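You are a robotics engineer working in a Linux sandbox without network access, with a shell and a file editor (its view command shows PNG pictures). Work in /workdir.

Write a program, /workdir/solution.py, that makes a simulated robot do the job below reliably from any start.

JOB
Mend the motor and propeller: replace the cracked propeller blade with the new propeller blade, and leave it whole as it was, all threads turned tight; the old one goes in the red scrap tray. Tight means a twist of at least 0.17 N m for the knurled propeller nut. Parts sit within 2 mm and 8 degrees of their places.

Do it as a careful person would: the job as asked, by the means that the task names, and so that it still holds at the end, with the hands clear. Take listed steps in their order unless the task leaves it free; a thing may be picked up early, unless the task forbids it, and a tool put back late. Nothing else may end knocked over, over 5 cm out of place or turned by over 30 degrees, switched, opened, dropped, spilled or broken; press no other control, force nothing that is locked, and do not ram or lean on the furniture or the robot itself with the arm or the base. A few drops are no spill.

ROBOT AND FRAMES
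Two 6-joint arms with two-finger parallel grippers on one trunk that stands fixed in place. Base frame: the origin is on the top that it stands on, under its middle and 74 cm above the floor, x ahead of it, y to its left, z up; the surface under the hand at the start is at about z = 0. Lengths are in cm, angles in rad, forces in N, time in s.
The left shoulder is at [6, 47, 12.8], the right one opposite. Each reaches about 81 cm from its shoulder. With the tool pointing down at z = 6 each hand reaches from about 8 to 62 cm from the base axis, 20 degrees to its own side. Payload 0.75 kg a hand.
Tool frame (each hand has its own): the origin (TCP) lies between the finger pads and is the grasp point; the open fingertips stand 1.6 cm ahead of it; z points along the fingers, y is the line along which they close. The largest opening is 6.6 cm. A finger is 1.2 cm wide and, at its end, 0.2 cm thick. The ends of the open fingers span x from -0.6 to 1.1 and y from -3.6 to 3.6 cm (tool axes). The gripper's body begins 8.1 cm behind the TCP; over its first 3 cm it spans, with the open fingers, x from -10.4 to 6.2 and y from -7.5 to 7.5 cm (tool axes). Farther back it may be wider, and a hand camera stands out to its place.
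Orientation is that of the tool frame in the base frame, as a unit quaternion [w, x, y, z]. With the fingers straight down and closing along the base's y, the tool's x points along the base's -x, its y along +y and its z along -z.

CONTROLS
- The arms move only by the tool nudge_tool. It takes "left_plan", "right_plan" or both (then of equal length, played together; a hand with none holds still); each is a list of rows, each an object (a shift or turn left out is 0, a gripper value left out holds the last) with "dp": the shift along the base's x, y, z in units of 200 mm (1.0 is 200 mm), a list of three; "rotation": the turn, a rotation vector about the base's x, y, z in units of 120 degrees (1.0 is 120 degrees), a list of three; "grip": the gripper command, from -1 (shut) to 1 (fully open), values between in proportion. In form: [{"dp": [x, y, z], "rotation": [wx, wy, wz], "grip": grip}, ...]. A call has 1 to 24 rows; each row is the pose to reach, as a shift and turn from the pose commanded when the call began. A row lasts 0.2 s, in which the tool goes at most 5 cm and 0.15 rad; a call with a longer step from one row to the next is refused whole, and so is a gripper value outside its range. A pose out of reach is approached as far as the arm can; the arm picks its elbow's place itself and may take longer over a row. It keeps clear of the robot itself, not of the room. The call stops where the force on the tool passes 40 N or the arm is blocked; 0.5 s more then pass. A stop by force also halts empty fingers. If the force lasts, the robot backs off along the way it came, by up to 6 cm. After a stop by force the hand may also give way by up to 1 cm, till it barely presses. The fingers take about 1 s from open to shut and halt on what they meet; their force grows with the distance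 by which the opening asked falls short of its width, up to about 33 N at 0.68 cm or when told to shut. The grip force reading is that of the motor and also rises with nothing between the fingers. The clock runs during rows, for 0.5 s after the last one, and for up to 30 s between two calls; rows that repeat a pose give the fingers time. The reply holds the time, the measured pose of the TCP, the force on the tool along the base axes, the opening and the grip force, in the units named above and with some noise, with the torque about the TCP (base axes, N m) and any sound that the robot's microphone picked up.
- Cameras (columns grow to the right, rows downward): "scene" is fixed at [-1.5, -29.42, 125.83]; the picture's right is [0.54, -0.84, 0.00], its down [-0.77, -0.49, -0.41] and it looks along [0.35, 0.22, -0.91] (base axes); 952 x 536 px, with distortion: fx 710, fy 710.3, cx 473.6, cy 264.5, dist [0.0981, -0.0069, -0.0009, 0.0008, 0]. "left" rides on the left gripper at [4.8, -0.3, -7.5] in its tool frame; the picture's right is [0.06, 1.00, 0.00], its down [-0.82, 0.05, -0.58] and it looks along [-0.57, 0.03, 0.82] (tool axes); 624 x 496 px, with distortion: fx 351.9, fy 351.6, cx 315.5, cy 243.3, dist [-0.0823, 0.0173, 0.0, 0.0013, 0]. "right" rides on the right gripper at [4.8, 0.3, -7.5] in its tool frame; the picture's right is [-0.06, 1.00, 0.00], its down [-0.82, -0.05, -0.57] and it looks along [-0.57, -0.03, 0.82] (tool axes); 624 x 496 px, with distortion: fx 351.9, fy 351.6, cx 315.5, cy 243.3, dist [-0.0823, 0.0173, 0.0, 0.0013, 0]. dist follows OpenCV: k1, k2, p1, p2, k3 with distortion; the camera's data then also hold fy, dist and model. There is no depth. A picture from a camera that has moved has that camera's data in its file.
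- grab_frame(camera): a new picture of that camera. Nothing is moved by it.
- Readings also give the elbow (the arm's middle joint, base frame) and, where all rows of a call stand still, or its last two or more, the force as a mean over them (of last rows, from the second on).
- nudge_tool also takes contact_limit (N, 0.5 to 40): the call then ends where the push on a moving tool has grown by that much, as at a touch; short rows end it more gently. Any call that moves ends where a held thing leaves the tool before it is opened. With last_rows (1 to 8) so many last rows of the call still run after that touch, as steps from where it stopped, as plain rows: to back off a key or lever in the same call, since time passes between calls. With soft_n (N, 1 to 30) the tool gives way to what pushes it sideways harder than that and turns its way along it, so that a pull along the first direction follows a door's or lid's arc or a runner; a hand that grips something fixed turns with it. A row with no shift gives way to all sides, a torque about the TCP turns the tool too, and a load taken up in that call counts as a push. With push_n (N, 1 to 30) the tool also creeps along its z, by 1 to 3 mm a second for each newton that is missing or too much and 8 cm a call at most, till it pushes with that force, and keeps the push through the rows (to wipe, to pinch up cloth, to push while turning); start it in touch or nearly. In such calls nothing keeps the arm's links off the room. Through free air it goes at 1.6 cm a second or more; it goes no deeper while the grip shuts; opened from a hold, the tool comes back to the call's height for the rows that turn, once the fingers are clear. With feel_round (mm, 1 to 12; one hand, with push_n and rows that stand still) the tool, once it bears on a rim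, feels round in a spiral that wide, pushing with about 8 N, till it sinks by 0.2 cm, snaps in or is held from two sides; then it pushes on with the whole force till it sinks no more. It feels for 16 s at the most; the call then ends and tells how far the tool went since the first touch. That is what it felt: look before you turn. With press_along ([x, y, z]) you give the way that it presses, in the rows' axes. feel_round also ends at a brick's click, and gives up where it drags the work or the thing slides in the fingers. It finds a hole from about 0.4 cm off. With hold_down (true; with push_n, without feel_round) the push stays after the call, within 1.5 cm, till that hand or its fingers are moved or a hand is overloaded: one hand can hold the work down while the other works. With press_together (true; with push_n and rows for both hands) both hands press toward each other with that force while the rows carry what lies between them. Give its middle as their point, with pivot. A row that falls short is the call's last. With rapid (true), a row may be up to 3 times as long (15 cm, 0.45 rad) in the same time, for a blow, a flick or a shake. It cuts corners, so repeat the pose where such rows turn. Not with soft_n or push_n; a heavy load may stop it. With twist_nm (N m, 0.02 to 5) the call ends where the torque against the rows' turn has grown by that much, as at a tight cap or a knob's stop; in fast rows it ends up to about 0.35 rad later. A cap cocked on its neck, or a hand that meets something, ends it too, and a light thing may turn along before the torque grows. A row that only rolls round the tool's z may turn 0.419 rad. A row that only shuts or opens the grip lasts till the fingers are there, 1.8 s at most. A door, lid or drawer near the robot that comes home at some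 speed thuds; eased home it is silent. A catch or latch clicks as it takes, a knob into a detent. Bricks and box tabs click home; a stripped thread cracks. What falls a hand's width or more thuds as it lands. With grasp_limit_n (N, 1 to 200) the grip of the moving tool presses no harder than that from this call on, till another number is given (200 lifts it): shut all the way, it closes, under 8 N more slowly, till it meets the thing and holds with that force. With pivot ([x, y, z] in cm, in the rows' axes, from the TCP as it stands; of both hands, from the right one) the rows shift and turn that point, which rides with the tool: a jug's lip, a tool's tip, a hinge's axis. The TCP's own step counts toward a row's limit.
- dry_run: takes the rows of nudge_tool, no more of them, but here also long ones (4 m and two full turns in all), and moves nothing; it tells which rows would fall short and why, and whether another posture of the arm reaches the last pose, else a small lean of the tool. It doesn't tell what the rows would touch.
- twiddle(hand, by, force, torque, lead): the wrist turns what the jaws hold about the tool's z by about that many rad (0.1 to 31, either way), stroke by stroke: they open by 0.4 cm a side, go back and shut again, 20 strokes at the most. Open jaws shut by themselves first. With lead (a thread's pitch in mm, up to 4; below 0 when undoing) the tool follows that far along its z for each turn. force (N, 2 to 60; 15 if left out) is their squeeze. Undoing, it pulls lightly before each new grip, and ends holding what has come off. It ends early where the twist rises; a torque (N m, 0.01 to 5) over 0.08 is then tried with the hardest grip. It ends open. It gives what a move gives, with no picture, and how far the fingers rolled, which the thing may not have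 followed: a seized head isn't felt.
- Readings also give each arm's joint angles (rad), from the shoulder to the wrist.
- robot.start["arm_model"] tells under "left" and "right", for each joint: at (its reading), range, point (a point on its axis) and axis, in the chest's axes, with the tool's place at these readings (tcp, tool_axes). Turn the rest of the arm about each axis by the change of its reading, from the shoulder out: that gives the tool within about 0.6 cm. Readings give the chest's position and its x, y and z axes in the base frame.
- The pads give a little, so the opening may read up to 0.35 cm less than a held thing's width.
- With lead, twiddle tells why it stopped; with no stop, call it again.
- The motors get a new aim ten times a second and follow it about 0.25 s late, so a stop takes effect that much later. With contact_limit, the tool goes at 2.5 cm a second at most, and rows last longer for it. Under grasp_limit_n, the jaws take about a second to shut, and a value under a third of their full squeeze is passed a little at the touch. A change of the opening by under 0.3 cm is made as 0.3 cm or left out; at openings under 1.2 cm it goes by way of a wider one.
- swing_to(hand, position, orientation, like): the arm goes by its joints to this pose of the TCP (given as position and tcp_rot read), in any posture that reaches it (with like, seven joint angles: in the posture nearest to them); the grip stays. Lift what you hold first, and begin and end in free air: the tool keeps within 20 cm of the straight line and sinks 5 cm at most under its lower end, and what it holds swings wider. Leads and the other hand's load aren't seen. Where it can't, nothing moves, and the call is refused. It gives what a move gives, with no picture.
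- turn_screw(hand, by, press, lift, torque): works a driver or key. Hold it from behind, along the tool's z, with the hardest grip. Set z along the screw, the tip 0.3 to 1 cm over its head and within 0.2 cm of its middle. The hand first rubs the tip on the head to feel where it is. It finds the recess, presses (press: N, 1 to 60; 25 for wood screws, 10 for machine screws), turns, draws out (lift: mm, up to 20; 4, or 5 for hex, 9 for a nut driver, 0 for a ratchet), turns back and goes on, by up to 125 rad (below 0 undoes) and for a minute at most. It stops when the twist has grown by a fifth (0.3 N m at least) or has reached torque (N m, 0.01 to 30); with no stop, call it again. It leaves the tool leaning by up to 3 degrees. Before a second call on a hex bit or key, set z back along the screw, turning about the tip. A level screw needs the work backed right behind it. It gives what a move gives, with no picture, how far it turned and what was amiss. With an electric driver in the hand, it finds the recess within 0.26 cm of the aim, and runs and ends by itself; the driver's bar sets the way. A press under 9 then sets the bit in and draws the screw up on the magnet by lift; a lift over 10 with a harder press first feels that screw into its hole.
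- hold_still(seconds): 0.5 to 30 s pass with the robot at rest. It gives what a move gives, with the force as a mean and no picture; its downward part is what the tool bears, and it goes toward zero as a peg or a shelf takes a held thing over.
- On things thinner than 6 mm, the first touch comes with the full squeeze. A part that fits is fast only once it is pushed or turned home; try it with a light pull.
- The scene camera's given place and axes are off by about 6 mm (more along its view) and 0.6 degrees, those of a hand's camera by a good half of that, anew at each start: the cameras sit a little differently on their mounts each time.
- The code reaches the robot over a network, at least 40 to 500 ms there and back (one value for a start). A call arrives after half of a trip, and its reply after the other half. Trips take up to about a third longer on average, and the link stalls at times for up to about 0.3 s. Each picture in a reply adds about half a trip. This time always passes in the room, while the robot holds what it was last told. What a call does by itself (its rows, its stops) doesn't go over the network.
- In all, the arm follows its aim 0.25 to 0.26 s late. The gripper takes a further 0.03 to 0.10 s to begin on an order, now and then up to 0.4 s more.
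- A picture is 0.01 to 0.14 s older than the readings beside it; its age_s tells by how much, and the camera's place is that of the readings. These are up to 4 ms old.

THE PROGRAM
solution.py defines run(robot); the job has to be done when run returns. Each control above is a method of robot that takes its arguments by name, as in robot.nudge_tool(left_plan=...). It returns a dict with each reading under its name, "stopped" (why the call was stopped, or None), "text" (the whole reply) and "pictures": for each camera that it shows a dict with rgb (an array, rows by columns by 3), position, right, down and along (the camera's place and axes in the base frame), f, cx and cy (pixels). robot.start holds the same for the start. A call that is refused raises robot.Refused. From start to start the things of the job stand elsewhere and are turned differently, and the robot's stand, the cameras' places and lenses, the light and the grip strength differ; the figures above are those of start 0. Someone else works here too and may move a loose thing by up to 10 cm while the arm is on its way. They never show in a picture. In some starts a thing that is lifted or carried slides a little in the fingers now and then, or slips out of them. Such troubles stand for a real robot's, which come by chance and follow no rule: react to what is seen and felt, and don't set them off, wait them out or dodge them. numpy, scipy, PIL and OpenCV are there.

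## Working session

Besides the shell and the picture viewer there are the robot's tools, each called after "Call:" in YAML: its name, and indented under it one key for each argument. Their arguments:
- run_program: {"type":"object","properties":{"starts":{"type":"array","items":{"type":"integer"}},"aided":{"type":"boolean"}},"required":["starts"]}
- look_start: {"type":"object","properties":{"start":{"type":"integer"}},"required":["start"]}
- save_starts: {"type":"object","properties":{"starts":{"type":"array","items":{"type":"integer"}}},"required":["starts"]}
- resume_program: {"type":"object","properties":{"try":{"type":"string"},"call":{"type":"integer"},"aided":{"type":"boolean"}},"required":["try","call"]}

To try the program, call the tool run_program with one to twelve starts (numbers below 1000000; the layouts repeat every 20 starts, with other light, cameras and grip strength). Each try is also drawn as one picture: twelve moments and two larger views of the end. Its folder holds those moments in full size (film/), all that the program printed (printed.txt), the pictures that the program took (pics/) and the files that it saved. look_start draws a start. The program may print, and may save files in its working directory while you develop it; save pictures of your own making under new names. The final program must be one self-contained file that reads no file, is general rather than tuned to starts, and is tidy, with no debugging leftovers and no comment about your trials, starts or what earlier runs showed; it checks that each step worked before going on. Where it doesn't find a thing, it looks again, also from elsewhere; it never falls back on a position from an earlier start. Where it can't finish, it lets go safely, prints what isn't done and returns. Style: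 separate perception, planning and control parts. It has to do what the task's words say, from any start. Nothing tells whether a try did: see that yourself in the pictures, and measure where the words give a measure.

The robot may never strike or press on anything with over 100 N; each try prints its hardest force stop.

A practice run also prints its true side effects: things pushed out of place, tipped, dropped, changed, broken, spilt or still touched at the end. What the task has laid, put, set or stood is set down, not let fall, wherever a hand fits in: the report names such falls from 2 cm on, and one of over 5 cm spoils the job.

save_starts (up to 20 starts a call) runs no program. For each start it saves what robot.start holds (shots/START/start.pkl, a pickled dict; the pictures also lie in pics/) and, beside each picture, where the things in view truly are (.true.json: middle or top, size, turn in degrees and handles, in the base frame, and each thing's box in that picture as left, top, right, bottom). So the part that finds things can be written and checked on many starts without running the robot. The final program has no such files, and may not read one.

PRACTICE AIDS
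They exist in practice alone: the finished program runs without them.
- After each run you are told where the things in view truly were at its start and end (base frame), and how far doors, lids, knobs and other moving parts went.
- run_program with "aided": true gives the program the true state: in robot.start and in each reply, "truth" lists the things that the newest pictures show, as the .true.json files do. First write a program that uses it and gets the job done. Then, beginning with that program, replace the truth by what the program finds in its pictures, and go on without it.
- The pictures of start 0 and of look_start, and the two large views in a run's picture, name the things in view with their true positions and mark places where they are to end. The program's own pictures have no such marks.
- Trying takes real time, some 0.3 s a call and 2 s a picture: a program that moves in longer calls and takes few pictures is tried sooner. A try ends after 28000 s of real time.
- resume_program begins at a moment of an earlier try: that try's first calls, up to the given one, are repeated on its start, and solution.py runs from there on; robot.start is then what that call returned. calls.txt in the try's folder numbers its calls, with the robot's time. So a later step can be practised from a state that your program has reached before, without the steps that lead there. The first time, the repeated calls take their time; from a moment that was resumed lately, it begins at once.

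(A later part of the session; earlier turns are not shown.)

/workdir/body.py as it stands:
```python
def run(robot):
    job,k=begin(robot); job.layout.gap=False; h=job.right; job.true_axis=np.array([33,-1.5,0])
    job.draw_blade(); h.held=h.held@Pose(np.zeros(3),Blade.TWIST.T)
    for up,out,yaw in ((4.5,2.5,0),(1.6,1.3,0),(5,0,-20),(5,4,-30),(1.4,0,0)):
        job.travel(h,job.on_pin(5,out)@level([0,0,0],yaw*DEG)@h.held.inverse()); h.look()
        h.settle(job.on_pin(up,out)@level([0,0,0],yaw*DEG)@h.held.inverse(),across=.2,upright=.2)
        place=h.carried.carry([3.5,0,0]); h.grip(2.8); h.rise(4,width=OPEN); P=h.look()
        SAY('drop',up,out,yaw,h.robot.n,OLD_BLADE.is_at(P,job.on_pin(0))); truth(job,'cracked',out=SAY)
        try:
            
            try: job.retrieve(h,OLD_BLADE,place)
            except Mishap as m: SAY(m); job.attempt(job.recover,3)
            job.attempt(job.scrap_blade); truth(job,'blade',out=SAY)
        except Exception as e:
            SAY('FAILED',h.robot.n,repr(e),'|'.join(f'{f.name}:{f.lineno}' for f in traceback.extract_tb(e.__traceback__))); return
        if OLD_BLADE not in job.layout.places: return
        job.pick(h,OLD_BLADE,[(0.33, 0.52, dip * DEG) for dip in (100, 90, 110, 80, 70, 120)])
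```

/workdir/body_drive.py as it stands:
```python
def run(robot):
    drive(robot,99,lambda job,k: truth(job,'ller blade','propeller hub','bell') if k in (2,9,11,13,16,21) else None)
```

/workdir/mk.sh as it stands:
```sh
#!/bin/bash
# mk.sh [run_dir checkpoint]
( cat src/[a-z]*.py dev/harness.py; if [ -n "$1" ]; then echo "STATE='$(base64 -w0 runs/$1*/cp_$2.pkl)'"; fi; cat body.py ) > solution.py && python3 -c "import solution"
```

```bash
cd /workdir && cat src/c_arm.py
```

```text
# ---------------------------------------------------------------------------
# Control: arms and hands
# ---------------------------------------------------------------------------
class Chain:
    """Kinematics of one arm in the base frame."""
    JOINTS = [0, 1, 3, 4, 5, 6]
    SWIVEL = 1.35                       # the first joint's angle at which the elbow comes too near the trunk
    BEND = 0.2                          # the elbow's least angle at which the arm still follows well

    def __init__(self, start, side):
        model, chest = start['arm_model'][side], np.array(start['chest position'])
        self.home = np.array(model['at'])[self.JOINTS]
        self.range = np.array(model['range'])[self.JOINTS]
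        self.range[0] = np.clip(self.range[0], -self.SWIVEL, self.SWIVEL)
        self.range[2, 0] = max(self.range[2, 0], self.BEND)
        self.points = np.array(model['point'])[self.JOINTS] + chest
        self.axes = unit(np.array(model['axis'])[self.JOINTS])
        self.tcp = np.array(model['tcp']) + chest
        self.tool = Rotation.from_matrix(np.array(model['tool_axes']).T).as_matrix()
        self.roll_sign = np.sign(self.axes[5] @ self.tool[:, 2])

    def forward(self, q):
        """The tool's pose and the Jacobian."""
        axes, points, R, t = [], [], np.eye(3), np.zeros(3)
        for axis, point, own in zip(self.axes, self.points, turn(self.axes * (q - self.home)[:, None])):
            axes.append(R @ axis)
            points.append(R @ point + t)
            t, R = t + R @ (point - own @ point), R @ own
        p = R @ self.tcp + t
        return Pose(p, R @ self.tool), np.vstack([np.cross(axes, p - np.array(points)).T, np.transpose(axes)])

    def pose(self, q):
        return self.forward(q)[0]

    def solve(self, pose, q, shoulder_fixed=False):
        """Joint angles near q for a pose; with a fixed shoulder the place counts before the axes."""
        q, weight = np.array(q, float), np.repeat([1.0, 1.0 if shoulder_fixed else 20.0], 3)
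        for _ in range(40):
            now, J = self.forward(q)
            J = J * weight[:, None]
            if shoulder_fixed:
                J[:, 1] = 0
            error = np.r_[pose.p - now.p, turn_of(pose.R @ now.R.T)] * weight
            step = np.linalg.solve(J.T @ J + 0.02 * np.eye(6), J.T @ error)
            q += step * min(1.0, 0.25 / (np.abs(step).max() + 1e-12))
            if np.abs(step).max() < 2e-5:
                break
        return q


class Arm:
    """One arm, moved in the rig frame with its joints' friction and offsets made good."""
    DEAD_BAND = np.array([0.002, 0.0, 0.0, 0.002, 0.0, 0.002])
    STIFFNESS = np.repeat([25000.0, 11000.0], 3)    # N cm a radian
    FRICTION = 110.0                    # of the shoulder, in N cm
    WRIST = 20.0                        # its distance behind the TCP
    TOUCH = 3.5                         # the least push that stands out from the noise
    BEARING = 9.0                       # an upward force that friction alone does not account for

    def __init__(self, robot, side):
        self.robot, self.side = robot, side
        self.chain = Chain(robot.start, side)
        self.other = None               # the robot's other arm
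        self.thing = self.held = None   # what the hand carries, and its pose in the tool frame
        self.errors = np.zeros(9)       # joint offsets, then the rig's x, y and yaw in the base frame
        self.take(robot.start)
        self.reset_aim()

    def take(self, reply):
        read = lambda name: reply[f'{self.side}_{name}']
        w, x, y, z = read('tcp_rot')
        self.q = self.chain.solve(Pose(np.array(read('position')), Rotation.from_quat([x, y, z, w]).as_matrix()),
                                  np.array(read('joint angles'))[Chain.JOINTS])
        self.width, self.force, self.moment = read('gripper_width'), np.array(read('ft_force')), np.array(read('moment'))
        self.heard = reply.get('heard') or ''

    def reset_aim(self):
        """Takes the command to be the one that just keeps the arm where it is."""
        self.trim = np.zeros(6)         # how far each joint's command has to lead
        self.way = np.zeros(6)          # the way each joint was last sent
        self.aim = self.chain.pose(self.q + self.sag(self.q))

    def pose_at(self, q, errors=None):
        errors = self.errors if errors is None else errors
        return level(at_height(errors[6:8], 0), errors[8]).inverse() @ self.chain.pose(q + errors[:6])

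    def joints_for(self, pose, near, shoulder_fixed=False):
        return self.chain.solve(self.rig @ pose, near + self.errors[:6], shoulder_fixed) - self.errors[:6]

    @property
    def rig(self):
        """The rig's pose in the base frame."""
        return level(at_height(self.errors[6:8], 0), self.errors[8])

    @property
    def pose(self):
        return self.pose_at(self.q)

    @property
    def pinch(self):
        return self.pose.carry(PINCH)

    @property
    def shoulder(self):
        return self.rig.inverse().carry(self.chain.points[0])

    @property
    def push(self):
        """The upward force on a sinking tool as the shoulder feels it; the elbow's friction does not show in that."""
        pose, J = self.chain.forward(self.q)
        lever = J[:3, 1] - np.cross(J[3:, 1], self.WRIST * pose.R[:, 2])
        return (lever @ self.force + self.FRICTION) / lever[2]

    def posture_for(self, pose):
        """Joint angles for a pose, with the elbow up and the forearm not turned over."""
        near = self.chain.home.copy()
        near[0] = bearing(pose.p - self.shoulder) * np.sign(self.chain.axes[0, 2])
        if pose.R[2, 2] > -0.7:
            near[1:] = 0.4, 2.1, 0, -0.8, 0
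        near[5] = wrapped(near[5] + self.chain.roll_sign * turn_of(self.pose_at(near).R.T @ pose.R)[2])
        q = self.joints_for(pose, near)
        if abs(wrapped(q[3])) > np.pi / 2:
            q = self.joints_for(pose, q * [1, 1, 1, 1, -1, 1] + [0, 0, 0, np.pi, 0, np.pi])
        return np.r_[q[:3], wrapped(q[3:])]

    def reaches(self, pose, margin=0.05):
        q = self.posture_for(pose)
        inside = np.all((q > self.chain.range[:, 0] + margin) & (q < self.chain.range[:, 1] - margin))
        return inside and np.linalg.norm(self.pose_at(q).p - pose.p) < 0.05

    def within_reach(self, pose):
        """The pose, or the same leaning outward about the fingertips just as far as it takes to reach it."""
        pinch = pose.carry(PINCH)
        hinge = unit(np.cross(pinch - self.shoulder, UP))
        leaning = [pinching(pinch, turn(hinge * lean) @ pose.R) for lean in np.arange(0, 41, 2) * DEG]
        return next(filter(self.reaches, leaning), pose)

    def sag(self, q):
        """The part of the command that bears the arm's weight."""
        return np.array([0, -0.00047, -0.0001, 0, 0, 0]) * np.linalg.norm((self.chain.pose(q).p - self.chain.points[0])[:2])

    def lead(self, q):
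        """Command minus joint angles at rest; the shoulder's friction grows with the weight that it bears."""
        sag = self.sag(q)
        return sag + self.way * (self.DEAD_BAND - sag * [0, 0.85, 0, 0, 0, 0]) + self.trim

    def anchor(self):
        """Gives the arm an absolute command, from which the later shifts are counted."""
        self.reset_aim()
        x, y, z, w = Rotation.from_matrix(self.aim.R).as_quat()
        self.take(self.robot.swing_to(hand=self.side, position=self.aim.p.tolist(), orientation=[w, x, y, z]))

    def play(self, poses, width=None, **options):
        """Sends commanded poses, given in the base frame, as rows; returns False if the robot stopped on the way."""
        for first in range(0, len(poses), 24):
            part = poses[first:first + 24]
            rows = [{'dp': ((p - self.aim.p) / 20).tolist(),
                     'rotation': (turn_of(R @ self.aim.R.T) / (120 * DEG)).tolist()} for p, R in part]
            if width is not None:
                for row in rows:
                    row['grip'] = float(np.clip(width / 3.3 - 1, -1, 1))
            reply = self.robot.nudge_tool(**{f'{self.side}_plan': rows}, **options)
            self.aim, stopped = part[-1], reply['stopped'] or ''
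            for arm in (self, self.other):
                arm.take(reply)
                if stopped:
                    arm.reset_aim()
            if self.thing and not self.carries:
                raise Mishap('a part has slipped out of the fingers')
            if stopped:
                return False
        return True

    def follow(self, path, shoulder_fixed=False, learn=True, rest=0, **options):
        """Leads the joints through a list of angles."""
        poses, last, previous = [], self.q, self.aim
        for q in path:
            moving = np.abs(q - last) > 0.001
            self.way = np.where(moving, np.sign(q - last), self.way)
            last = np.where(moving, q, last)
            if shoulder_fixed:
                self.way[1] = 0
            pose = self.chain.pose(q + self.lead(q))
            poses += between(previous, pose, 4.8, 0.145)
            previous = pose
        done = self.play(poses + poses[-1:] * rest, **options)
        if done and np.linalg.norm(self.pose_at(path[-1]).p - self.pose.p) > 3 and np.linalg.norm(self.force) < 15:
            self.anchor()
        elif done and learn:
            self.trim = np.clip(self.trim + 0.35 * np.clip(path[-1] - self.q, -0.02, 0.02), -0.04, 0.04)
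        return done

    def move(self, pose, step=3.0, **options):
        """A straight move; a short one leaves the shoulder where it sticks if the tool stays true enough."""
        lean = turn_of(self.pose_at(self.joints_for(pose, self.q, True)).R @ pose.R.T)
        fixed = np.linalg.norm(pose.p - self.pose.p) < 4 and np.linalg.norm(lean) < 0.8 * DEG
        path = [self.q]
        for stage in between(self.pose, pose, step, 0.12):
            path.append(self.joints_for(stage, path[-1], fixed))
        return self.follow(path[1:], fixed, **options)

    def swing(self, pose, **options):
        """A move by the joints, which is safe where the wrist passes through straight or has far to roll."""
        goal = self.posture_for(pose)
        count = int(np.abs(goal - self.q).max() / 0.1) + 1
        return self.follow([self.q + (goal - self.q) * k / count for k in range(1, count + 1)], **options)

    def settle(self, pose, across=0.1, upright=0.1, tries=10, **options):
        """Moves to a pose, or as low as the hand can go there, and corrects until the readings agree with it."""
        goal = pose
        for left in range(tries, -1, -1):
            if self.force[2] > self.BEARING and 0 < self.pose.p[2] - pose.p[2] < 0.5:
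                goal = Pose(at_height(pose.p, self.pose.p[2] + 0.03), pose.R)
            error = goal.p - self.pose.p
            if (np.linalg.norm(error[:2]) < across and abs(error[2]) < upright
                    and np.linalg.norm(turn_of(goal.R @ self.pose.R.T)) < 1.5 * DEG):
                return
            if not left or not self.move(goal, rest=1, **{'step': 1.5, **options}):
                break
        if np.linalg.norm(pose.p - self.pose.p) > 0.7:
            raise Mishap(f'the {self.side} hand does not get to its place')

    def ease(self, p, across, push=TOUCH):
        """Lowers the TCP to p with the shoulder alone, while the wrist keeps it in line with p to within `across`.

        Returns False if the hand bears on something with this push, or sets off a sound, before it is there.
        """
        command = self.chain.solve(self.aim, self.q)
        for _ in range(45):
            error = self.rig.R @ (p - self.pose.p)
            slack = (0.3 * self.sag(self.q) + self.q - command)[1]
            if error[2] > 0 or slack < -0.03 - 0.002 * push:
                break
            if np.linalg.norm(error[:2]) > across / 2:
                slope = self.chain.forward(self.q + self.errors[:6])[1]
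                command[3:5] += np.clip(0.3 * np.linalg.solve(slope[:2, 3:5], error[:2]), -0.005, 0.005)
            if np.linalg.norm(error[:2]) < across:
                command[1] += max(slack, 0.005)
            if not self.play([self.chain.pose(command)] * 2) or self.push > push or self.heard:
                break
        return self.pose.p[2] < p[2]

    def bear_down(self, force):
        """Presses straight down, with about this force, on the fixed thing that the hand holds."""
        command = self.q + self.sag(self.q) - force * self.chain.forward(self.q)[1][2] / self.STIFFNESS
        command[1] += 0.014 * (force > 0)
        self.play(between(self.aim, self.chain.pose(command), 1.0, 0.1))

    def roll(self, angle, step=0.4, **options):
        """Turns the last joint alone."""
        count = int(abs(angle) / step) + 1
        poses = [self.aim @ level(np.zeros(3), angle * k / count) for k in range(1, count + 1)]
        half = count // 2 if abs(angle) > 3 else 0
        return (not half or self.play(poses[:half], **options)) and self.play(poses[half:], **options)

    def grip(self, width):
        self.thing = self.held = None
        self.play([self.aim], width)

    def rise(self, height, **options):
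        self.move(self.pose.shifted(height * UP), learn=False, **options)

    @property
    def carries(self):
        return self.thing is not None and self.width > EMPTY

    @property
    def carried(self):
        """The pose of the thing in the hand."""
        return self.pose @ self.held

    @property
    def load(self):
        """Points, in the tool frame, on the outline of what the hand carries."""
        return self.held.carry(self.thing.body) if self.thing else np.zeros((0, 3))


class Hand(Arm):
    """An arm that learns from its camera where it truly is."""
    DRIFT = np.diag(np.r_[[0.004] * 6, 0.03, 0.03, 0.001] ** 2)

    def __init__(self, robot, side):
        super().__init__(robot, side)
        self.mount = given_mount(side)
        self.brown = None               # the board's colour in this camera
        self.spread = np.diag(np.r_[[0.04] * 6, 1.5, 1.5, 0.06] ** 2)
        read, shown = self.chain.pose(self.q), Picture(robot.start['pictures'][side]).camera @ self.mount.inverse()
        self.bias = Pose(read.p - shown.p, read.R @ shown.R.T)

    def snap(self):
        """A new picture, placed in the rig frame; its camera data also tell how far the arm has crept."""
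        picture = Picture(self.robot.grab_frame(camera=self.side)['pictures'][self.side])
        shown = picture.camera @ given_mount(self.side).inverse()
        self.q = self.chain.solve(Pose(shown.p + self.bias.p, self.bias.R @ shown.R), self.q)
        picture.camera = self.pose @ self.mount
        picture.balance(self.brown)
        return picture

    def find_bearings(self):
        """Finds the camera's seat on the hand and the rig's place, both from one picture; returns whether that worked."""
        picture = self.snap()
        mount = find_mount(picture, self.side, self.width)
        if mount is None:
            return False
        self.mount, picture.camera = mount, self.pose @ mount
        axis = find_rig(picture, [35, 0], 35)
        if axis is None:
            return False
        self.errors[6:8], self.brown = axis[:2], picture.brown
        self.look(fresh_rig_outline, (50, 35, 20, 12, 6, 3, 3))
        return True

    def look(self, outline=rig_outline, reaches=(12, 6, 3, 3)):
        """A new picture with the fingers hidden; the rig's edges in it correct the hand's pose."""
        picture, root = self.snap(), np.linalg.cholesky(self.spread + self.DRIFT)
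        for corners in finger_bodies(self.width):
            picture.hide(self.pose.carry(corners))
        camera = lambda x: self.pose_at(self.q, self.errors + root @ x) @ self.mount
        x, spread, picture.agreeing = fit_outline(picture, outline, camera, 9, reaches)
        picture.camera = camera(x)
        self.errors, self.spread = self.errors + root @ x, root @ spread @ root.T
        return picture
```

```bash
cd /workdir && cp body.py body_drop.py && cp body_drive.py body.py && ./mk.sh && wc solution.py
```

```text
 2000 10795 97110 solution.py
```

Call:
run_program:
  starts: [120,121,122,123,124,125,126,127,128,129,130,131]
  aided: true

```text
start 120: the program ran to its end; ended at 919 s after 723 calls; force stops 0; side effects: none; picture: runs/063_start120/film.png
truly, at the start (base frame, cm): black cross mount middle [33.0, -1.5, 4.8], turned -90.0 degrees; red motor bell middle [33.0, -1.5, 8.8], turned -90.0 degrees; silver drive collar middle [33.0, -1.5, 8.2], turned -90.0 degrees; grey propeller hub middle [33.0, -1.5, 9.2], turned -180.0 degrees; propeller blade middle [41.5, 16.4, 1.5], turned -90.0 degrees; propeller blade middle [36.1, -6.8, 9.3], turned -60.0 degrees; propeller blade middle [36.1, 3.8, 9.3], turned 60.0 degrees; blue hub plate middle [33.0, -1.5, 10.1], turned -90.0 degrees; white spinner back plate middle [33.0, -1.5, 10.9], turned -90.0 degrees; orange spinner middle [33.0, -1.5, 13.3], turned -90.0 degrees; cracked propeller blade middle [26.9, -1.5, 9.3], turned -180.0 degrees; red scrap tray top [45.5, -20.5, 1.6], turned 90.0 degrees; motor stand middle [33.0, -1.5, 3.0], turned -90.0 degrees; red scrap tray middle [45.5, -20.5, 2.3], turned -90.0 degrees; motor building board middle [37.0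, -1.5, 0.6], turned -90.0 degrees; blue club t-shirt middle [30.1, -48.2, 5.3], its own corners (two of the hem, then the upper outer ends) [[42.1, -46.1, 5.5], [41.7, -52.6, 5.0], [33.0, -55.2, 5.1], [33.5, -41.0, 5.3]], the middle of its top edge [42.6, -48.2, 4.9], 27% lying open
truly, at the end (base frame, cm): black cross mount middle [32.9, -1.3, 4.8], turned -90.0 degrees; copper wound stator middle [32.9, -1.3, 5.6], turned -65.0 degrees; red motor bell middle [32.9, -1.2, 8.8], turned -95.0 degrees; silver drive collar middle [32.8, -1.2, 8.2], turned -94.0 degrees; grey propeller hub middle [32.8, -1.2, 9.2], turned 178.0 degrees; propeller blade middle [26.7, -0.9, 9.3], turned 176.0 degrees; propeller blade middle [35.6, -6.7, 9.3], turned -63.0 degrees; propeller blade middle [36.0, 4.0, 9.3], turned 60.0 degrees; blue hub plate middle [32.9, -1.2, 10.1], turned -101.0 degrees; white spinner back plate middle [32.9, -1.2, 10.9], turned -99.0 degrees; knurled propeller nut middle [32.9, -1.2, 12.5], turned 100.0 degrees; orange spinner middle [32.9, -1.2, 13.3], turned -112.0 degrees; cracked propeller blade middle [45.3, -20.9, 1.9], turned 96.0 degrees; red scrap tray top [45.9, -20.3, 1.6], turned 90.0 degrees; red scrap tray middle [45.9, -20.3, 2.3], turned -90.0 degrees; blue club t-shirt middle [30.1, -48.2, 5.3], its own corners (two of the hem, then the upper outer ends) [[42.1, -46.1, 5.5], [41.7, -52.6, 5.0], [33.0, -55.2, 5.1], [33.5, -41.0, 5.3]], the middle of its top edge [42.6, -48.2, 4.9], 27% lying open
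END #723 t919 p74

start 121: the program ran to its end; ended at 916 s after 747 calls; force stops 0; side effects: none; picture: runs/063_start121/film.png
truly, at the start (base frame, cm): black cross mount middle [33.0, -6.5, 4.8], turned -90.0 degrees; red motor bell middle [33.0, -6.5, 8.8], turned -90.0 degrees; silver drive collar middle [33.0, -6.5, 8.2], turned -90.0 degrees; grey propeller hub middle [33.0, -6.5, 9.2], turned 180.0 degrees; propeller blade middle [41.5, 11.4, 1.5], turned -90.0 degrees; propeller blade middle [36.1, -11.8, 9.3], turned -60.0 degrees; propeller blade middle [36.1, -1.2, 9.3], turned 60.0 degrees; blue hub plate middle [33.0, -6.5, 10.1], turned -90.0 degrees; white spinner back plate middle [33.0, -6.5, 10.9], turned -90.0 degrees; orange spinner middle [33.0, -6.5, 13.3], turned -90.0 degrees; cracked propeller blade middle [26.9, -6.5, 9.3], turned 180.0 degrees; red scrap tray top [35.6, -18.9, 1.6], turned -174.0 degrees; motor stand middle [33.0, -6.5, 3.0], turned -90.0 degrees; motor building board middle [37.0, -6.5, 0.6], turned -90.0 degrees; red scrap tray middle [35.6, -18.9, 2.3], turned 6.0 degrees; blue club t-shirt middle [30.0, -53.2, 5.3], its own corners (two of the hem, then the upper outer ends) [[42.1, -51.1, 5.5], [41.7, -57.6, 5.0], [33.0, -60.3, 5.1], [33.5, -46.0, 5.3]], the middle of its top edge [42.6, -53.2, 4.9], 27% lying open
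truly, at the end (base frame, cm): black cross mount middle [32.9, -6.3, 4.8], turned -90.0 degrees; copper wound stator middle [32.9, -6.3, 5.6], turned -89.0 degrees; red motor bell middle [32.9, -6.2, 8.8], turned -90.0 degrees; silver drive collar middle [32.9, -6.2, 8.2], turned -89.0 degrees; grey propeller hub middle [32.9, -6.2, 9.2], turned -178.0 degrees; propeller blade middle [26.8, -6.3, 9.3], turned -179.0 degrees; propeller blade middle [35.9, -11.5, 9.3], turned -61.0 degrees; propeller blade middle [35.9, -0.9, 9.3], turned 59.0 degrees; blue hub plate middle [32.9, -6.2, 10.1], turned -74.0 degrees; white spinner back plate middle [32.9, -6.2, 10.9], turned -87.0 degrees; knurled propeller nut middle [32.9, -6.2, 12.5], turned 118.0 degrees; orange spinner middle [32.9, -6.2, 13.3], turned -90.0 degrees; cracked propeller blade middle [34.5, -19.5, 1.9], turned 5.0 degrees; red scrap tray top [35.5, -18.8, 1.6], turned -174.0 degrees; red scrap tray middle [35.5, -18.8, 2.3], turned 6.0 degrees; motor stand middle [32.9, -6.4, 3.0], turned -90.0 degrees
END #747 t916 p75

start 122: the program ran to its end; ended at 1097 s after 686 calls; force stops 0; side effects: none; picture: runs/063_start122/film.png
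truly, at the start (base frame, cm): black cross mount middle [33.0, -1.5, 4.8], turned -90.0 degrees; red motor bell middle [33.0, -1.5, 8.8], turned -90.0 degrees; silver drive collar middle [33.0, -1.5, 8.2], turned -90.0 degrees; grey propeller hub middle [33.0, -1.5, 9.2], turned 180.0 degrees; propeller blade middle [41.5, 16.4, 1.5], turned -90.0 degrees; propeller blade middle [36.1, -6.8, 9.3], turned -60.0 degrees; propeller blade middle [36.1, 3.8, 9.3], turned 60.0 degrees; blue hub plate middle [33.0, -1.5, 10.1], turned -90.0 degrees; white spinner back plate middle [33.0, -1.5, 10.9], turned -90.0 degrees; orange spinner middle [33.0, -1.5, 13.3], turned -90.0 degrees; cracked propeller blade middle [26.9, -1.5, 9.3], turned -180.0 degrees; red scrap tray top [45.5, -20.5, 1.6], turned 90.0 degrees; motor stand middle [33.0, -1.5, 3.0], turned -90.0 degrees; motor building board middle [37.0, -1.5, 0.6], turned -90.0 degrees; red scrap tray middle [45.5, -20.5, 2.3], turned -90.0 degrees; motor leaflet middle [66.5, 1.6, 13.3], turned -89.0 degrees
truly, at the end (base frame, cm): black cross mount middle [32.9, -1.2, 4.8], turned -90.0 degrees; copper wound stator middle [32.9, -1.2, 5.6], turned -34.0 degrees; red motor bell middle [32.9, -1.1, 8.8], turned -90.0 degrees; silver drive collar middle [32.9, -1.1, 8.2], turned -90.0 degrees; grey propeller hub middle [32.9, -1.1, 9.2], turned 180.0 degrees; propeller blade middle [26.8, -1.1, 9.3], turned -180.0 degrees; propeller blade middle [36.0, -6.4, 9.3], turned -59.0 degrees; propeller blade middle [35.9, 4.3, 9.3], turned 61.0 degrees; blue hub plate middle [32.9, -1.1, 10.1], turned -91.0 degrees; white spinner back plate middle [32.9, -1.1, 10.9], turned -93.0 degrees; knurled propeller nut middle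 [32.9, -1.1, 12.5], turned 107.0 degrees; orange spinner middle [32.9, -1.1, 13.3], turned -91.0 degrees; cracked propeller blade middle [44.6, -20.9, 1.9], turned 98.0 degrees; red scrap tray top [45.2, -20.4, 1.6], turned 89.0 degrees; red scrap tray middle [45.2, -20.4, 2.3], turned -91.0 degrees; motor stand middle [32.9, -1.2, 3.0], turned -90.0 degrees
END #686 t1097 p73

start 123: the program ran to its end; ended at 1073 s after 779 calls; force stops 0; side effects: none; picture: runs/063_start123/film.png
truly, at the start (base frame, cm): black cross mount middle [33.0, -6.5, 4.8], turned -90.0 degrees; red motor bell middle [33.0, -6.5, 8.8], turned -90.0 degrees; silver drive collar middle [33.0, -6.5, 8.2], turned -90.0 degrees; grey propeller hub middle [33.0, -6.5, 9.2], turned 180.0 degrees; propeller blade middle [41.5, 11.4, 1.5], turned -90.0 degrees; propeller blade middle [36.1, -11.8, 9.3], turned -60.0 degrees; propeller blade middle [36.1, -1.2, 9.3], turned 60.0 degrees; blue hub plate middle [33.0, -6.5, 10.1], turned -90.0 degrees; white spinner back plate middle [33.0, -6.5, 10.9], turned -90.0 degrees; orange spinner middle [33.0, -6.5, 13.3], turned -90.0 degrees; cracked propeller blade middle [26.9, -6.5, 9.3], turned -180.0 degrees; red scrap tray top [45.5, -25.5, 1.6], turned 90.0 degrees; red scrap tray middle [45.5, -25.5, 2.3], turned -90.0 degrees; motor stand middle [33.0, -6.5, 3.0], turned -90.0 degrees; motor building board middle [37.0, -6.5, 0.6], turned -90.0 degrees; blue club t-shirt middle [30.0, -53.2, 5.3], its own corners (two of the hem, then the upper outer ends) [[42.1, -51.1, 5.5], [41.7, -57.6, 5.0], [33.0, -60.3, 5.1], [33.5, -46.0, 5.3]], the middle of its top edge [42.6, -53.2, 4.9], 27% lying open
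truly, at the end (base frame, cm): black cross mount middle [32.9, -6.3, 4.8], turned -90.0 degrees; copper wound stator middle [32.8, -6.3, 5.6], turned -91.0 degrees; red motor bell middle [32.8, -6.3, 8.8], turned -88.0 degrees; silver drive collar middle [32.8, -6.3, 8.2], turned -88.0 degrees; grey propeller hub middle [32.8, -6.3, 9.2], turned -175.0 degrees; propeller blade middle [26.6, -6.7, 9.3], turned -176.0 degrees; propeller blade middle [36.1, -11.4, 9.3], turned -58.0 degrees; propeller blade middle [35.2, -0.7, 9.3], turned 67.0 degrees; blue hub plate middle [32.8, -6.3, 10.1], turned -89.0 degrees; white spinner back plate middle [32.8, -6.3, 10.9], turned -89.0 degrees; knurled propeller nut middle [32.8, -6.3, 12.5], turned 111.0 degrees; orange spinner middle [32.8, -6.3, 13.3], turned -88.0 degrees; cracked propeller blade middle [45.0, -26.0, 1.9], turned 98.0 degrees; red scrap tray top [45.9, -25.3, 1.6], turned 90.0 degrees; red scrap tray middle [45.9, -25.3, 2.3], turned -90.0 degrees; motor stand middle [32.9, -6.3, 3.0], turned -90.0 degrees
END #779 t1073 p72

start 124: the program ran to its end; ended at 974 s after 772 calls; force stops 0; side effects: none; picture: runs/063_start124/film.png
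truly, at the start (base frame, cm): black cross mount middle [33.0, -1.5, 4.8], turned -90.0 degrees; red motor bell middle [33.0, -1.5, 8.8], turned -90.0 degrees; silver drive collar middle [33.0, -1.5, 8.2], turned -90.0 degrees; grey propeller hub middle [33.0, -1.5, 9.2], turned 180.0 degrees; propeller blade middle [41.5, 16.4, 1.5], turned -90.0 degrees; propeller blade middle [36.1, -6.8, 9.3], turned -60.0 degrees; propeller blade middle [36.1, 3.8, 9.3], turned 60.0 degrees; white spinner back plate middle [33.0, -1.5, 10.9], turned -90.0 degrees; orange spinner middle [33.0, -1.5, 13.3], turned -90.0 degrees; cracked propeller blade middle [26.9, -1.5, 9.3], turned 180.0 degrees; red scrap tray top [35.5, -15.7, 1.6], turned 18.0 degrees; motor stand middle [33.0, -1.5, 3.0], turned -90.0 degrees; red scrap tray middle [35.5, -15.7, 2.3], turned -162.0 degrees; motor building board middle [37.0, -1.5, 0.6], turned -90.0 degrees; blue club t-shirt middle [30.0, -48.2, 5.3], its own corners (two of the hem, then the upper outer ends) [[42.1, -46.1, 5.5], [41.7, -52.6, 5.0], [33.0, -55.3, 5.1], [33.5, -41.0, 5.3]], the middle of its top edge [42.6, -48.2, 4.9], 27% lying open; motor leaflet middle [66.0, -5.2, 13.3], turned -90.0 degrees
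truly, at the end (base frame, cm): black cross mount middle [32.9, -1.3, 4.8], turned -90.0 degrees; copper wound stator middle [32.9, -1.3, 5.6], turned -89.0 degrees; red motor bell middle [32.9, -1.2, 8.8], turned -93.0 degrees; silver drive collar middle [32.9, -1.2, 8.2], turned -93.0 degrees; grey propeller hub middle [32.9, -1.2, 9.2], turned 179.0 degrees; propeller blade middle [26.7, -1.3, 9.3], turned -178.0 degrees; propeller blade middle [35.7, -6.6, 9.3], turned -63.0 degrees; propeller blade middle [35.8, 4.1, 9.3], turned 61.0 degrees; blue hub plate middle [32.8, -1.2, 10.1], turned -88.0 degrees; white spinner back plate middle [32.8, -1.2, 10.9], turned -89.0 degrees; knurled propeller nut middle [32.9, -1.2, 12.5], turned 113.0 degrees; orange spinner middle [32.9, -1.2, 13.3], turned -101.0 degrees; cracked propeller blade middle [34.6, -16.2, 1.9], turned 17.0 degrees; red scrap tray top [35.4, -15.3, 1.6], turned 18.0 degrees; red scrap tray middle [35.4, -15.3, 2.3], turned -162.0 degrees; blue club t-shirt middle [30.0, -48.2, 5.3], its own corners (two of the hem, then the upper outer ends) [[42.1, -46.1, 5.5], [41.7, -52.6, 5.0], [33.0, -55.3, 5.1], [33.5, -41.0, 5.3]], the middle of its top edge [42.6, -48.2, 4.9], 27% lying open
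END #772 t974 p77

start 125: the program ran to its end; ended at 971 s after 726 calls; force stops 0; side effects: none; picture: runs/063_start125/film.png
truly, at the start (base frame, cm): black cross mount middle [33.0, -1.5, 4.8], turned -90.0 degrees; red motor bell middle [33.0, -1.5, 8.8], turned -90.0 degrees; silver drive collar middle [33.0, -1.5, 8.2], turned -90.0 degrees; grey propeller hub middle [33.0, -1.5, 9.2], turned -180.0 degrees; propeller blade middle [41.5, 16.4, 1.5], turned -90.0 degrees; propeller blade middle [36.1, -6.8, 9.3], turned -60.0 degrees; propeller blade middle [36.1, 3.8, 9.3], turned 60.0 degrees; white spinner back plate middle [33.0, -1.5, 10.9], turned -90.0 degrees; orange spinner middle [33.0, -1.5, 13.3], turned -90.0 degrees; cracked propeller blade middle [26.9, -1.5, 9.3], turned 180.0 degrees; red scrap tray top [45.8, -6.3, 1.6], turned -91.0 degrees; motor stand middle [33.0, -1.5, 3.0], turned -90.0 degrees; motor building board middle [37.0, -1.5, 0.6], turned -90.0 degrees; red scrap tray middle [45.8, -6.3, 2.3], turned 89.0 degrees; motor leaflet middle [66.2, -0.1, 13.3], turned -90.0 degrees; blue club t-shirt middle [30.1, -48.2, 5.3], its own corners (two of the hem, then the upper outer ends) [[42.1, -46.1, 5.5], [41.7, -52.6, 5.0], [33.0, -55.2, 5.1], [33.5, -41.0, 5.3]], the middle of its top edge [42.6, -48.2, 4.9], 27% lying open
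truly, at the end (base frame, cm): black cross mount middle [32.9, -1.3, 4.8], turned -90.0 degrees; copper wound stator middle [32.9, -1.3, 5.6], turned -119.0 degrees; red motor bell middle [32.9, -1.3, 8.8], turned -92.0 degrees; silver drive collar middle [32.9, -1.3, 8.2], turned -91.0 degrees; grey propeller hub middle [32.9, -1.3, 9.2], turned -179.0 degrees; propeller blade middle [26.7, -1.3, 9.3], turned 179.0 degrees; propeller blade middle [36.0, -6.5, 9.3], turned -59.0 degrees; propeller blade middle [35.9, 4.0, 9.3], turned 60.0 degrees; blue hub plate middle [32.9, -1.3, 10.1], turned -90.0 degrees; white spinner back plate middle [32.9, -1.2, 10.9], turned -91.0 degrees; knurled propeller nut middle [32.9, -1.3, 12.5], turned 109.0 degrees; orange spinner middle [32.9, -1.3, 13.3], turned -91.0 degrees; cracked propeller blade middle [45.0, -6.7, 1.9], turned 98.0 degrees; red scrap tray top [45.7, -6.2, 1.6], turned -91.0 degrees; motor stand middle [32.9, -1.4, 3.0], turned -90.0 degrees; blue club t-shirt middle [30.1, -48.2, 5.3], its own corners (two of the hem, then the upper outer ends) [[42.1, -46.1, 5.5], [41.7, -52.6, 5.0], [33.0, -55.2, 5.1], [33.5, -41.0, 5.3]], the middle of its top edge [42.6, -48.2, 4.9], 27% lying open
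END #726 t970 p73

start 126: the program ran to its end; ended at 931 s after 730 calls; force stops 0; side effects: none; picture: runs/063_start126/film.png
truly, at the start (base frame, cm): black cross mount middle [33.0, -1.5, 4.8], turned -90.0 degrees; red motor bell middle [33.0, -1.5, 8.8], turned -90.0 degrees; silver drive collar middle [33.0, -1.5, 8.2], turned -90.0 degrees; grey propeller hub middle [33.0, -1.5, 9.2], turned -180.0 degrees; propeller blade middle [41.5, 16.4, 1.5], turned -90.0 degrees; propeller blade middle [36.1, -6.8, 9.3], turned -60.0 degrees; propeller blade middle [36.1, 3.8, 9.3], turned 60.0 degrees; blue hub plate middle [33.0, -1.5, 10.1], turned -90.0 degrees; white spinner back plate middle [33.0, -1.5, 10.9], turned -90.0 degrees; orange spinner middle [33.0, -1.5, 13.3], turned -90.0 degrees; cracked propeller blade middle [26.9, -1.5, 9.3], turned -180.0 degrees; red scrap tray top [45.5, -20.5, 1.6], turned 90.0 degrees; motor stand middle [33.0, -1.5, 3.0], turned -90.0 degrees; red scrap tray middle [45.5, -20.5, 2.3], turned -90.0 degrees; motor building board middle [37.0, -1.5, 0.6], turned -90.0 degrees; blue club t-shirt middle [30.1, -48.2, 5.3], its own corners (two of the hem, then the upper outer ends) [[42.1, -46.1, 5.5], [41.7, -52.6, 5.0], [33.0, -55.2, 5.1], [33.5, -41.0, 5.3]], the middle of its top edge [42.6, -48.2, 4.9], 27% lying open
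truly, at the end (base frame, cm): black cross mount middle [32.9, -1.2, 4.8], turned -90.0 degrees; copper wound stator middle [32.9, -1.2, 5.6], turned -74.0 degrees; red motor bell middle [32.9, -1.1, 8.8], turned -89.0 degrees; silver drive collar middle [32.9, -1.1, 8.2], turned -89.0 degrees; grey propeller hub middle [32.8, -1.1, 9.2], turned -178.0 degrees; propeller blade middle [26.7, -1.3, 9.3], turned -179.0 degrees; propeller blade middle [36.0, -6.4, 9.3], turned -59.0 degrees; propeller blade middle [35.6, 4.3, 9.3], turned 64.0 degrees; blue hub plate middle [32.8, -1.1, 10.1], turned -88.0 degrees; white spinner back plate middle [32.8, -1.1, 10.9], turned -88.0 degrees; knurled propeller nut middle [32.9, -1.1, 12.5], turned 108.0 degrees; orange spinner middle [32.9, -1.1, 13.3], turned -87.0 degrees; cracked propeller blade middle [44.6, -20.9, 1.9], turned 98.0 degrees; red scrap tray top [45.5, -20.3, 1.6], turned 90.0 degrees; red scrap tray middle [45.5, -20.3, 2.3], turned -90.0 degrees; motor stand middle [32.9, -1.3, 3.0], turned -90.0 degrees
END #730 t931 p73

start 127: the program ran to its end; ended at 930 s after 749 calls; force stops 0; side effects: none; picture: runs/063_start127/film.png
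truly, at the start (base frame, cm): black cross mount middle [33.0, -1.5, 4.8], turned -90.0 degrees; red motor bell middle [33.0, -1.5, 8.8], turned -90.0 degrees; silver drive collar middle [33.0, -1.5, 8.2], turned -90.0 degrees; grey propeller hub middle [33.0, -1.5, 9.2], turned 180.0 degrees; propeller blade middle [41.5, 16.4, 1.5], turned -90.0 degrees; propeller blade middle [36.1, -6.8, 9.3], turned -60.0 degrees; propeller blade middle [36.1, 3.8, 9.3], turned 60.0 degrees; blue hub plate middle [33.0, -1.5, 10.1], turned -90.0 degrees; white spinner back plate middle [33.0, -1.5, 10.9], turned -90.0 degrees; orange spinner middle [33.0, -1.5, 13.3], turned -90.0 degrees; cracked propeller blade middle [26.9, -1.5, 9.3], turned 180.0 degrees; red scrap tray top [36.8, -14.8, 1.6], turned -176.0 degrees; motor stand middle [33.0, -1.5, 3.0], turned -90.0 degrees; motor building board middle [37.0, -1.5, 0.6], turned -90.0 degrees; red scrap tray middle [36.8, -14.8, 2.3], turned 4.0 degrees; motor leaflet middle [66.2, -1.7, 13.3], turned -90.0 degrees
truly, at the end (base frame, cm): black cross mount middle [32.8, -1.3, 4.8], turned -90.0 degrees; copper wound stator middle [32.8, -1.3, 5.6], turned -91.0 degrees; red motor bell middle [32.8, -1.3, 8.8], turned -90.0 degrees; silver drive collar middle [32.7, -1.3, 8.2], turned -90.0 degrees; grey propeller hub middle [32.8, -1.4, 9.2], turned -178.0 degrees; propeller blade middle [26.6, -1.7, 9.3], turned -176.0 degrees; propeller blade middle [36.0, -6.6, 9.3], turned -58.0 degrees; propeller blade middle [35.5, 4.1, 9.3], turned 64.0 degrees; blue hub plate middle [32.8, -1.3, 10.1], turned -95.0 degrees; white spinner back plate middle [32.8, -1.3, 10.9], turned -96.0 degrees; knurled propeller nut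 middle [32.8, -1.3, 12.5], turned 99.0 degrees; orange spinner middle [32.8, -1.3, 13.3], turned -95.0 degrees; cracked propeller blade middle [35.7, -15.4, 1.9], turned 2.0 degrees; red scrap tray top [36.7, -14.8, 1.6], turned -176.0 degrees; red scrap tray middle [36.7, -14.8, 2.3], turned 4.0 degrees; motor stand middle [32.9, -1.4, 3.0], turned -90.0 degrees
END #749 t930 p71

start 128: the program ran to its end; ended at 907 s after 717 calls; force stops 0; side effects: none; picture: runs/063_start128/film.png
truly, at the start (base frame, cm): black cross mount middle [33.0, -1.5, 4.8], turned -90.0 degrees; red motor bell middle [33.0, -1.5, 8.8], turned -90.0 degrees; silver drive collar middle [33.0, -1.5, 8.2], turned -90.0 degrees; grey propeller hub middle [33.0, -1.5, 9.2], turned -180.0 degrees; propeller blade middle [41.5, 16.4, 1.5], turned -90.0 degrees; propeller blade middle [36.1, -6.8, 9.3], turned -60.0 degrees; propeller blade middle [36.1, 3.8, 9.3], turned 60.0 degrees; blue hub plate middle [33.0, -1.5, 10.1], turned -90.0 degrees; white spinner back plate middle [33.0, -1.5, 10.9], turned -90.0 degrees; orange spinner middle [33.0, -1.5, 13.3], turned -90.0 degrees; cracked propeller blade middle [26.9, -1.5, 9.3], turned -180.0 degrees; red scrap tray top [45.5, -20.5, 1.6], turned 90.0 degrees; motor stand middle [33.0, -1.5, 3.0], turned -90.0 degrees; motor building board middle [37.0, -1.5, 0.6], turned -90.0 degrees; red scrap tray middle [45.5, -20.5, 2.3], turned -90.0 degrees; motor leaflet middle [66.4, 0.0, 13.3], turned -88.0 degrees
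truly, at the end (base frame, cm): black cross mount middle [32.8, -1.3, 4.8], turned -90.0 degrees; copper wound stator middle [32.8, -1.3, 5.6], turned -85.0 degrees; red motor bell middle [32.8, -1.2, 8.8], turned -88.0 degrees; silver drive collar middle [32.7, -1.2, 8.2], turned -88.0 degrees; grey propeller hub middle [32.7, -1.2, 9.2], turned -178.0 degrees; propeller blade middle [26.6, -1.4, 9.3], turned -177.0 degrees; propeller blade middle [35.9, -6.4, 9.3], turned -58.0 degrees; propeller blade middle [35.5, 4.3, 9.3], turned 64.0 degrees; blue hub plate middle [32.7, -1.2, 10.1], turned -88.0 degrees; white spinner back plate middle [32.7, -1.2, 10.9], turned -88.0 degrees; knurled propeller nut middle [32.8, -1.2, 12.5], turned 110.0 degrees; orange spinner middle [32.8, -1.2, 13.3], turned -88.0 degrees; cracked propeller blade middle [44.7, -20.6, 1.9], turned 98.0 degrees; red scrap tray top [45.5, -20.3, 1.6], turned 90.0 degrees; red scrap tray middle [45.5, -20.3, 2.3], turned -90.0 degrees; blue club t-shirt middle [30.1, -48.2, 5.3], its own corners (two of the hem, then the upper outer ends) [[42.1, -46.1, 5.5], [41.7, -52.6, 5.0], [33.0, -55.2, 5.1], [33.5, -41.0, 5.3]], the middle of its top edge [42.6, -48.2, 4.9], 27% lying open
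END #717 t907 p72

start 129: the program ran to its end; ended at 929 s after 716 calls; force stops 0; side effects: none; picture: runs/063_start129/film.png
truly, at the start (base frame, cm): black cross mount middle [33.0, -1.5, 4.8], turned -90.0 degrees; red motor bell middle [33.0, -1.5, 8.8], turned -90.0 degrees; silver drive collar middle [33.0, -1.5, 8.2], turned -90.0 degrees; grey propeller hub middle [33.0, -1.5, 9.2], turned 180.0 degrees; propeller blade middle [41.5, 16.4, 1.5], turned -90.0 degrees; propeller blade middle [36.1, -6.8, 9.3], turned -60.0 degrees; propeller blade middle [36.1, 3.8, 9.3], turned 60.0 degrees; white spinner back plate middle [33.0, -1.5, 10.9], turned -90.0 degrees; orange spinner middle [33.0, -1.5, 13.3], turned -90.0 degrees; cracked propeller blade middle [26.9, -1.5, 9.3], turned -180.0 degrees; red scrap tray top [45.5, -20.5, 1.6], turned 90.0 degrees; motor stand middle [33.0, -1.5, 3.0], turned -90.0 degrees; motor building board middle [37.0, -1.5, 0.6], turned -90.0 degrees; red scrap tray middle [45.5, -20.5, 2.3], turned -90.0 degrees; blue club t-shirt middle [30.0, -48.2, 5.3], its own corners (two of the hem, then the upper outer ends) [[42.1, -46.1, 5.5], [41.7, -52.6, 5.0], [33.0, -55.3, 5.1], [33.5, -41.0, 5.3]], the middle of its top edge [42.6, -48.2, 4.9], 27% lying open; motor leaflet middle [67.1, -1.5, 13.3], turned -88.0 degrees
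truly, at the end (base frame, cm): black cross mount middle [32.8, -1.3, 4.8], turned -90.0 degrees; copper wound stator middle [32.8, -1.3, 5.6], turned -83.0 degrees; red motor bell middle [32.8, -1.2, 8.8], turned -92.0 degrees; silver drive collar middle [32.7, -1.2, 8.2], turned -91.0 degrees; grey propeller hub middle [32.7, -1.2, 9.2], turned 180.0 degrees; propeller blade middle [26.6, -1.0, 9.3], turned 178.0 degrees; propeller blade middle [35.7, -6.6, 9.3], turned -61.0 degrees; propeller blade middle [35.7, 4.1, 9.3], turned 62.0 degrees; blue hub plate middle [32.8, -1.2, 10.1], turned -96.0 degrees; white spinner back plate middle [32.8, -1.2, 10.9], turned -96.0 degrees; knurled propeller nut middle [32.8, -1.2, 12.5], turned 98.0 degrees; orange spinner middle [32.8, -1.2, 13.3], turned -98.0 degrees; cracked propeller blade middle [44.8, -20.9, 1.9], turned 99.0 degrees; red scrap tray top [45.7, -20.4, 1.6], turned 90.0 degrees; red scrap tray middle [45.7, -20.4, 2.3], turned -90.0 degrees; blue club t-shirt middle [30.0, -48.2, 5.3], its own corners (two of the hem, then the upper outer ends) [[42.1, -46.1, 5.5], [41.7, -52.6, 5.0], [33.0, -55.3, 5.1], [33.5, -41.0, 5.3]], the middle of its top edge [42.6, -48.2, 4.9], 27% lying open
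END #716 t929 p73

start 130: the program ran to its end; ended at 934 s after 754 calls; force stops 0; side effects: none; picture: runs/063_start130/film.png
truly, at the start (base frame, cm): black cross mount middle [33.0, -1.5, 4.8], turned -90.0 degrees; red motor bell middle [33.0, -1.5, 8.8], turned -90.0 degrees; silver drive collar middle [33.0, -1.5, 8.2], turned -90.0 degrees; grey propeller hub middle [33.0, -1.5, 9.2], turned -180.0 degrees; propeller blade middle [41.5, 16.4, 1.5], turned -90.0 degrees; propeller blade middle [36.1, -6.8, 9.3], turned -60.0 degrees; propeller blade middle [36.1, 3.8, 9.3], turned 60.0 degrees; blue hub plate middle [33.0, -1.5, 10.1], turned -90.0 degrees; white spinner back plate middle [33.0, -1.5, 10.9], turned -90.0 degrees; orange spinner middle [33.0, -1.5, 13.3], turned -90.0 degrees; cracked propeller blade middle [26.9, -1.5, 9.3], turned -180.0 degrees; red scrap tray top [45.5, -20.5, 1.6], turned 90.0 degrees; motor stand middle [33.0, -1.5, 3.0], turned -90.0 degrees; red scrap tray middle [45.5, -20.5, 2.3], turned -90.0 degrees; motor building board middle [37.0, -1.5, 0.6], turned -90.0 degrees; blue club t-shirt middle [30.1, -48.2, 5.3], its own corners (two of the hem, then the upper outer ends) [[42.1, -46.1, 5.5], [41.7, -52.6, 5.0], [33.0, -55.2, 5.1], [33.5, -41.0, 5.3]], the middle of its top edge [42.6, -48.2, 4.9], 27% lying open
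truly, at the end (base frame, cm): black cross mount middle [32.9, -1.4, 4.8], turned -90.0 degrees; copper wound stator middle [32.9, -1.4, 5.6], turned -73.0 degrees; red motor bell middle [32.9, -1.3, 8.8], turned -94.0 degrees; silver drive collar middle [32.9, -1.3, 8.2], turned -94.0 degrees; grey propeller hub middle [32.9, -1.3, 9.2], turned -180.0 degrees; propeller blade middle [26.7, -1.2, 9.3], turned 179.0 degrees; propeller blade middle [35.9, -6.6, 9.3], turned -60.0 degrees; propeller blade middle [35.8, 4.1, 9.3], turned 62.0 degrees; blue hub plate middle [32.8, -1.3, 10.1], turned -94.0 degrees; white spinner back plate middle [32.9, -1.3, 10.9], turned -94.0 degrees; knurled propeller nut middle [32.9, -1.3, 12.5], turned 105.0 degrees; orange spinner middle [32.9, -1.3, 13.3], turned -94.0 degrees; cracked propeller blade middle [44.5, -21.0, 1.9], turned 98.0 degrees; red scrap tray top [45.1, -20.6, 1.6], turned 88.0 degrees; red scrap tray middle [45.1, -20.6, 2.3], turned -92.0 degrees; blue club t-shirt middle [30.1, -48.2, 5.3], its own corners (two of the hem, then the upper outer ends) [[42.1, -46.1, 5.5], [41.7, -52.6, 5.0], [33.0, -55.2, 5.1], [33.5, -41.0, 5.3]], the middle of its top edge [42.6, -48.2, 4.9], 27% lying open
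END #754 t934 p71

start 131: the program ran to its end; ended at 1079 s after 749 calls; force stops 0; side effects: none; picture: runs/063_start131/film.png
truly, at the start (base frame, cm): black cross mount middle [33.0, -6.5, 4.8], turned -90.0 degrees; red motor bell middle [33.0, -6.5, 8.8], turned -90.0 degrees; silver drive collar middle [33.0, -6.5, 8.2], turned -90.0 degrees; grey propeller hub middle [33.0, -6.5, 9.2], turned -180.0 degrees; propeller blade middle [41.5, 11.4, 1.5], turned -90.0 degrees; propeller blade middle [36.1, -11.8, 9.3], turned -60.0 degrees; propeller blade middle [36.1, -1.2, 9.3], turned 60.0 degrees; blue hub plate middle [33.0, -6.5, 10.1], turned -90.0 degrees; white spinner back plate middle [33.0, -6.5, 10.9], turned -90.0 degrees; orange spinner middle [33.0, -6.5, 13.3], turned -90.0 degrees; cracked propeller blade middle [26.9, -6.5, 9.3], turned -180.0 degrees; red scrap tray top [45.5, -25.5, 1.6], turned 90.0 degrees; motor stand middle [33.0, -6.5, 3.0], turned -90.0 degrees; motor building board middle [37.0, -6.5, 0.6], turned -90.0 degrees; red scrap tray middle [45.5, -25.5, 2.3], turned -90.0 degrees; motor leaflet middle [66.6, -6.7, 13.3], turned -91.0 degrees
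truly, at the end (base frame, cm): black cross mount middle [32.8, -6.3, 4.8], turned -90.0 degrees; copper wound stator middle [32.8, -6.3, 5.6], turned -90.0 degrees; red motor bell middle [32.8, -6.2, 8.8], turned -93.0 degrees; silver drive collar middle [32.8, -6.2, 8.2], turned -93.0 degrees; grey propeller hub middle [32.8, -6.2, 9.2], turned 178.0 degrees; propeller blade middle [26.7, -5.8, 9.3], turned 176.0 degrees; propeller blade middle [35.6, -11.6, 9.3], turned -63.0 degrees; propeller blade middle [36.0, -0.9, 9.3], turned 59.0 degrees; blue hub plate middle [32.8, -6.2, 10.1], turned -92.0 degrees; white spinner back plate middle [32.8, -6.2, 10.9], turned -94.0 degrees; knurled propeller nut middle [32.8, -6.2, 12.5], turned 105.0 degrees; orange spinner middle [32.8, -6.2, 13.3], turned -94.0 degrees; cracked propeller blade middle [44.5, -25.9, 1.9], turned 97.0 degrees; red scrap tray top [45.1, -25.5, 1.6], turned 88.0 degrees; red scrap tray middle [45.1, -25.5, 2.3], turned -92.0 degrees; blue club t-shirt middle [30.1, -53.2, 5.3], its own corners (two of the hem, then the upper outer ends) [[42.1, -51.1, 5.5], [41.7, -57.6, 5.0], [33.0, -60.2, 5.1], [33.5, -46.0, 5.3]], the middle of its top edge [42.6, -53.2, 4.9], 27% lying open
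END #749 t1079 p71
```

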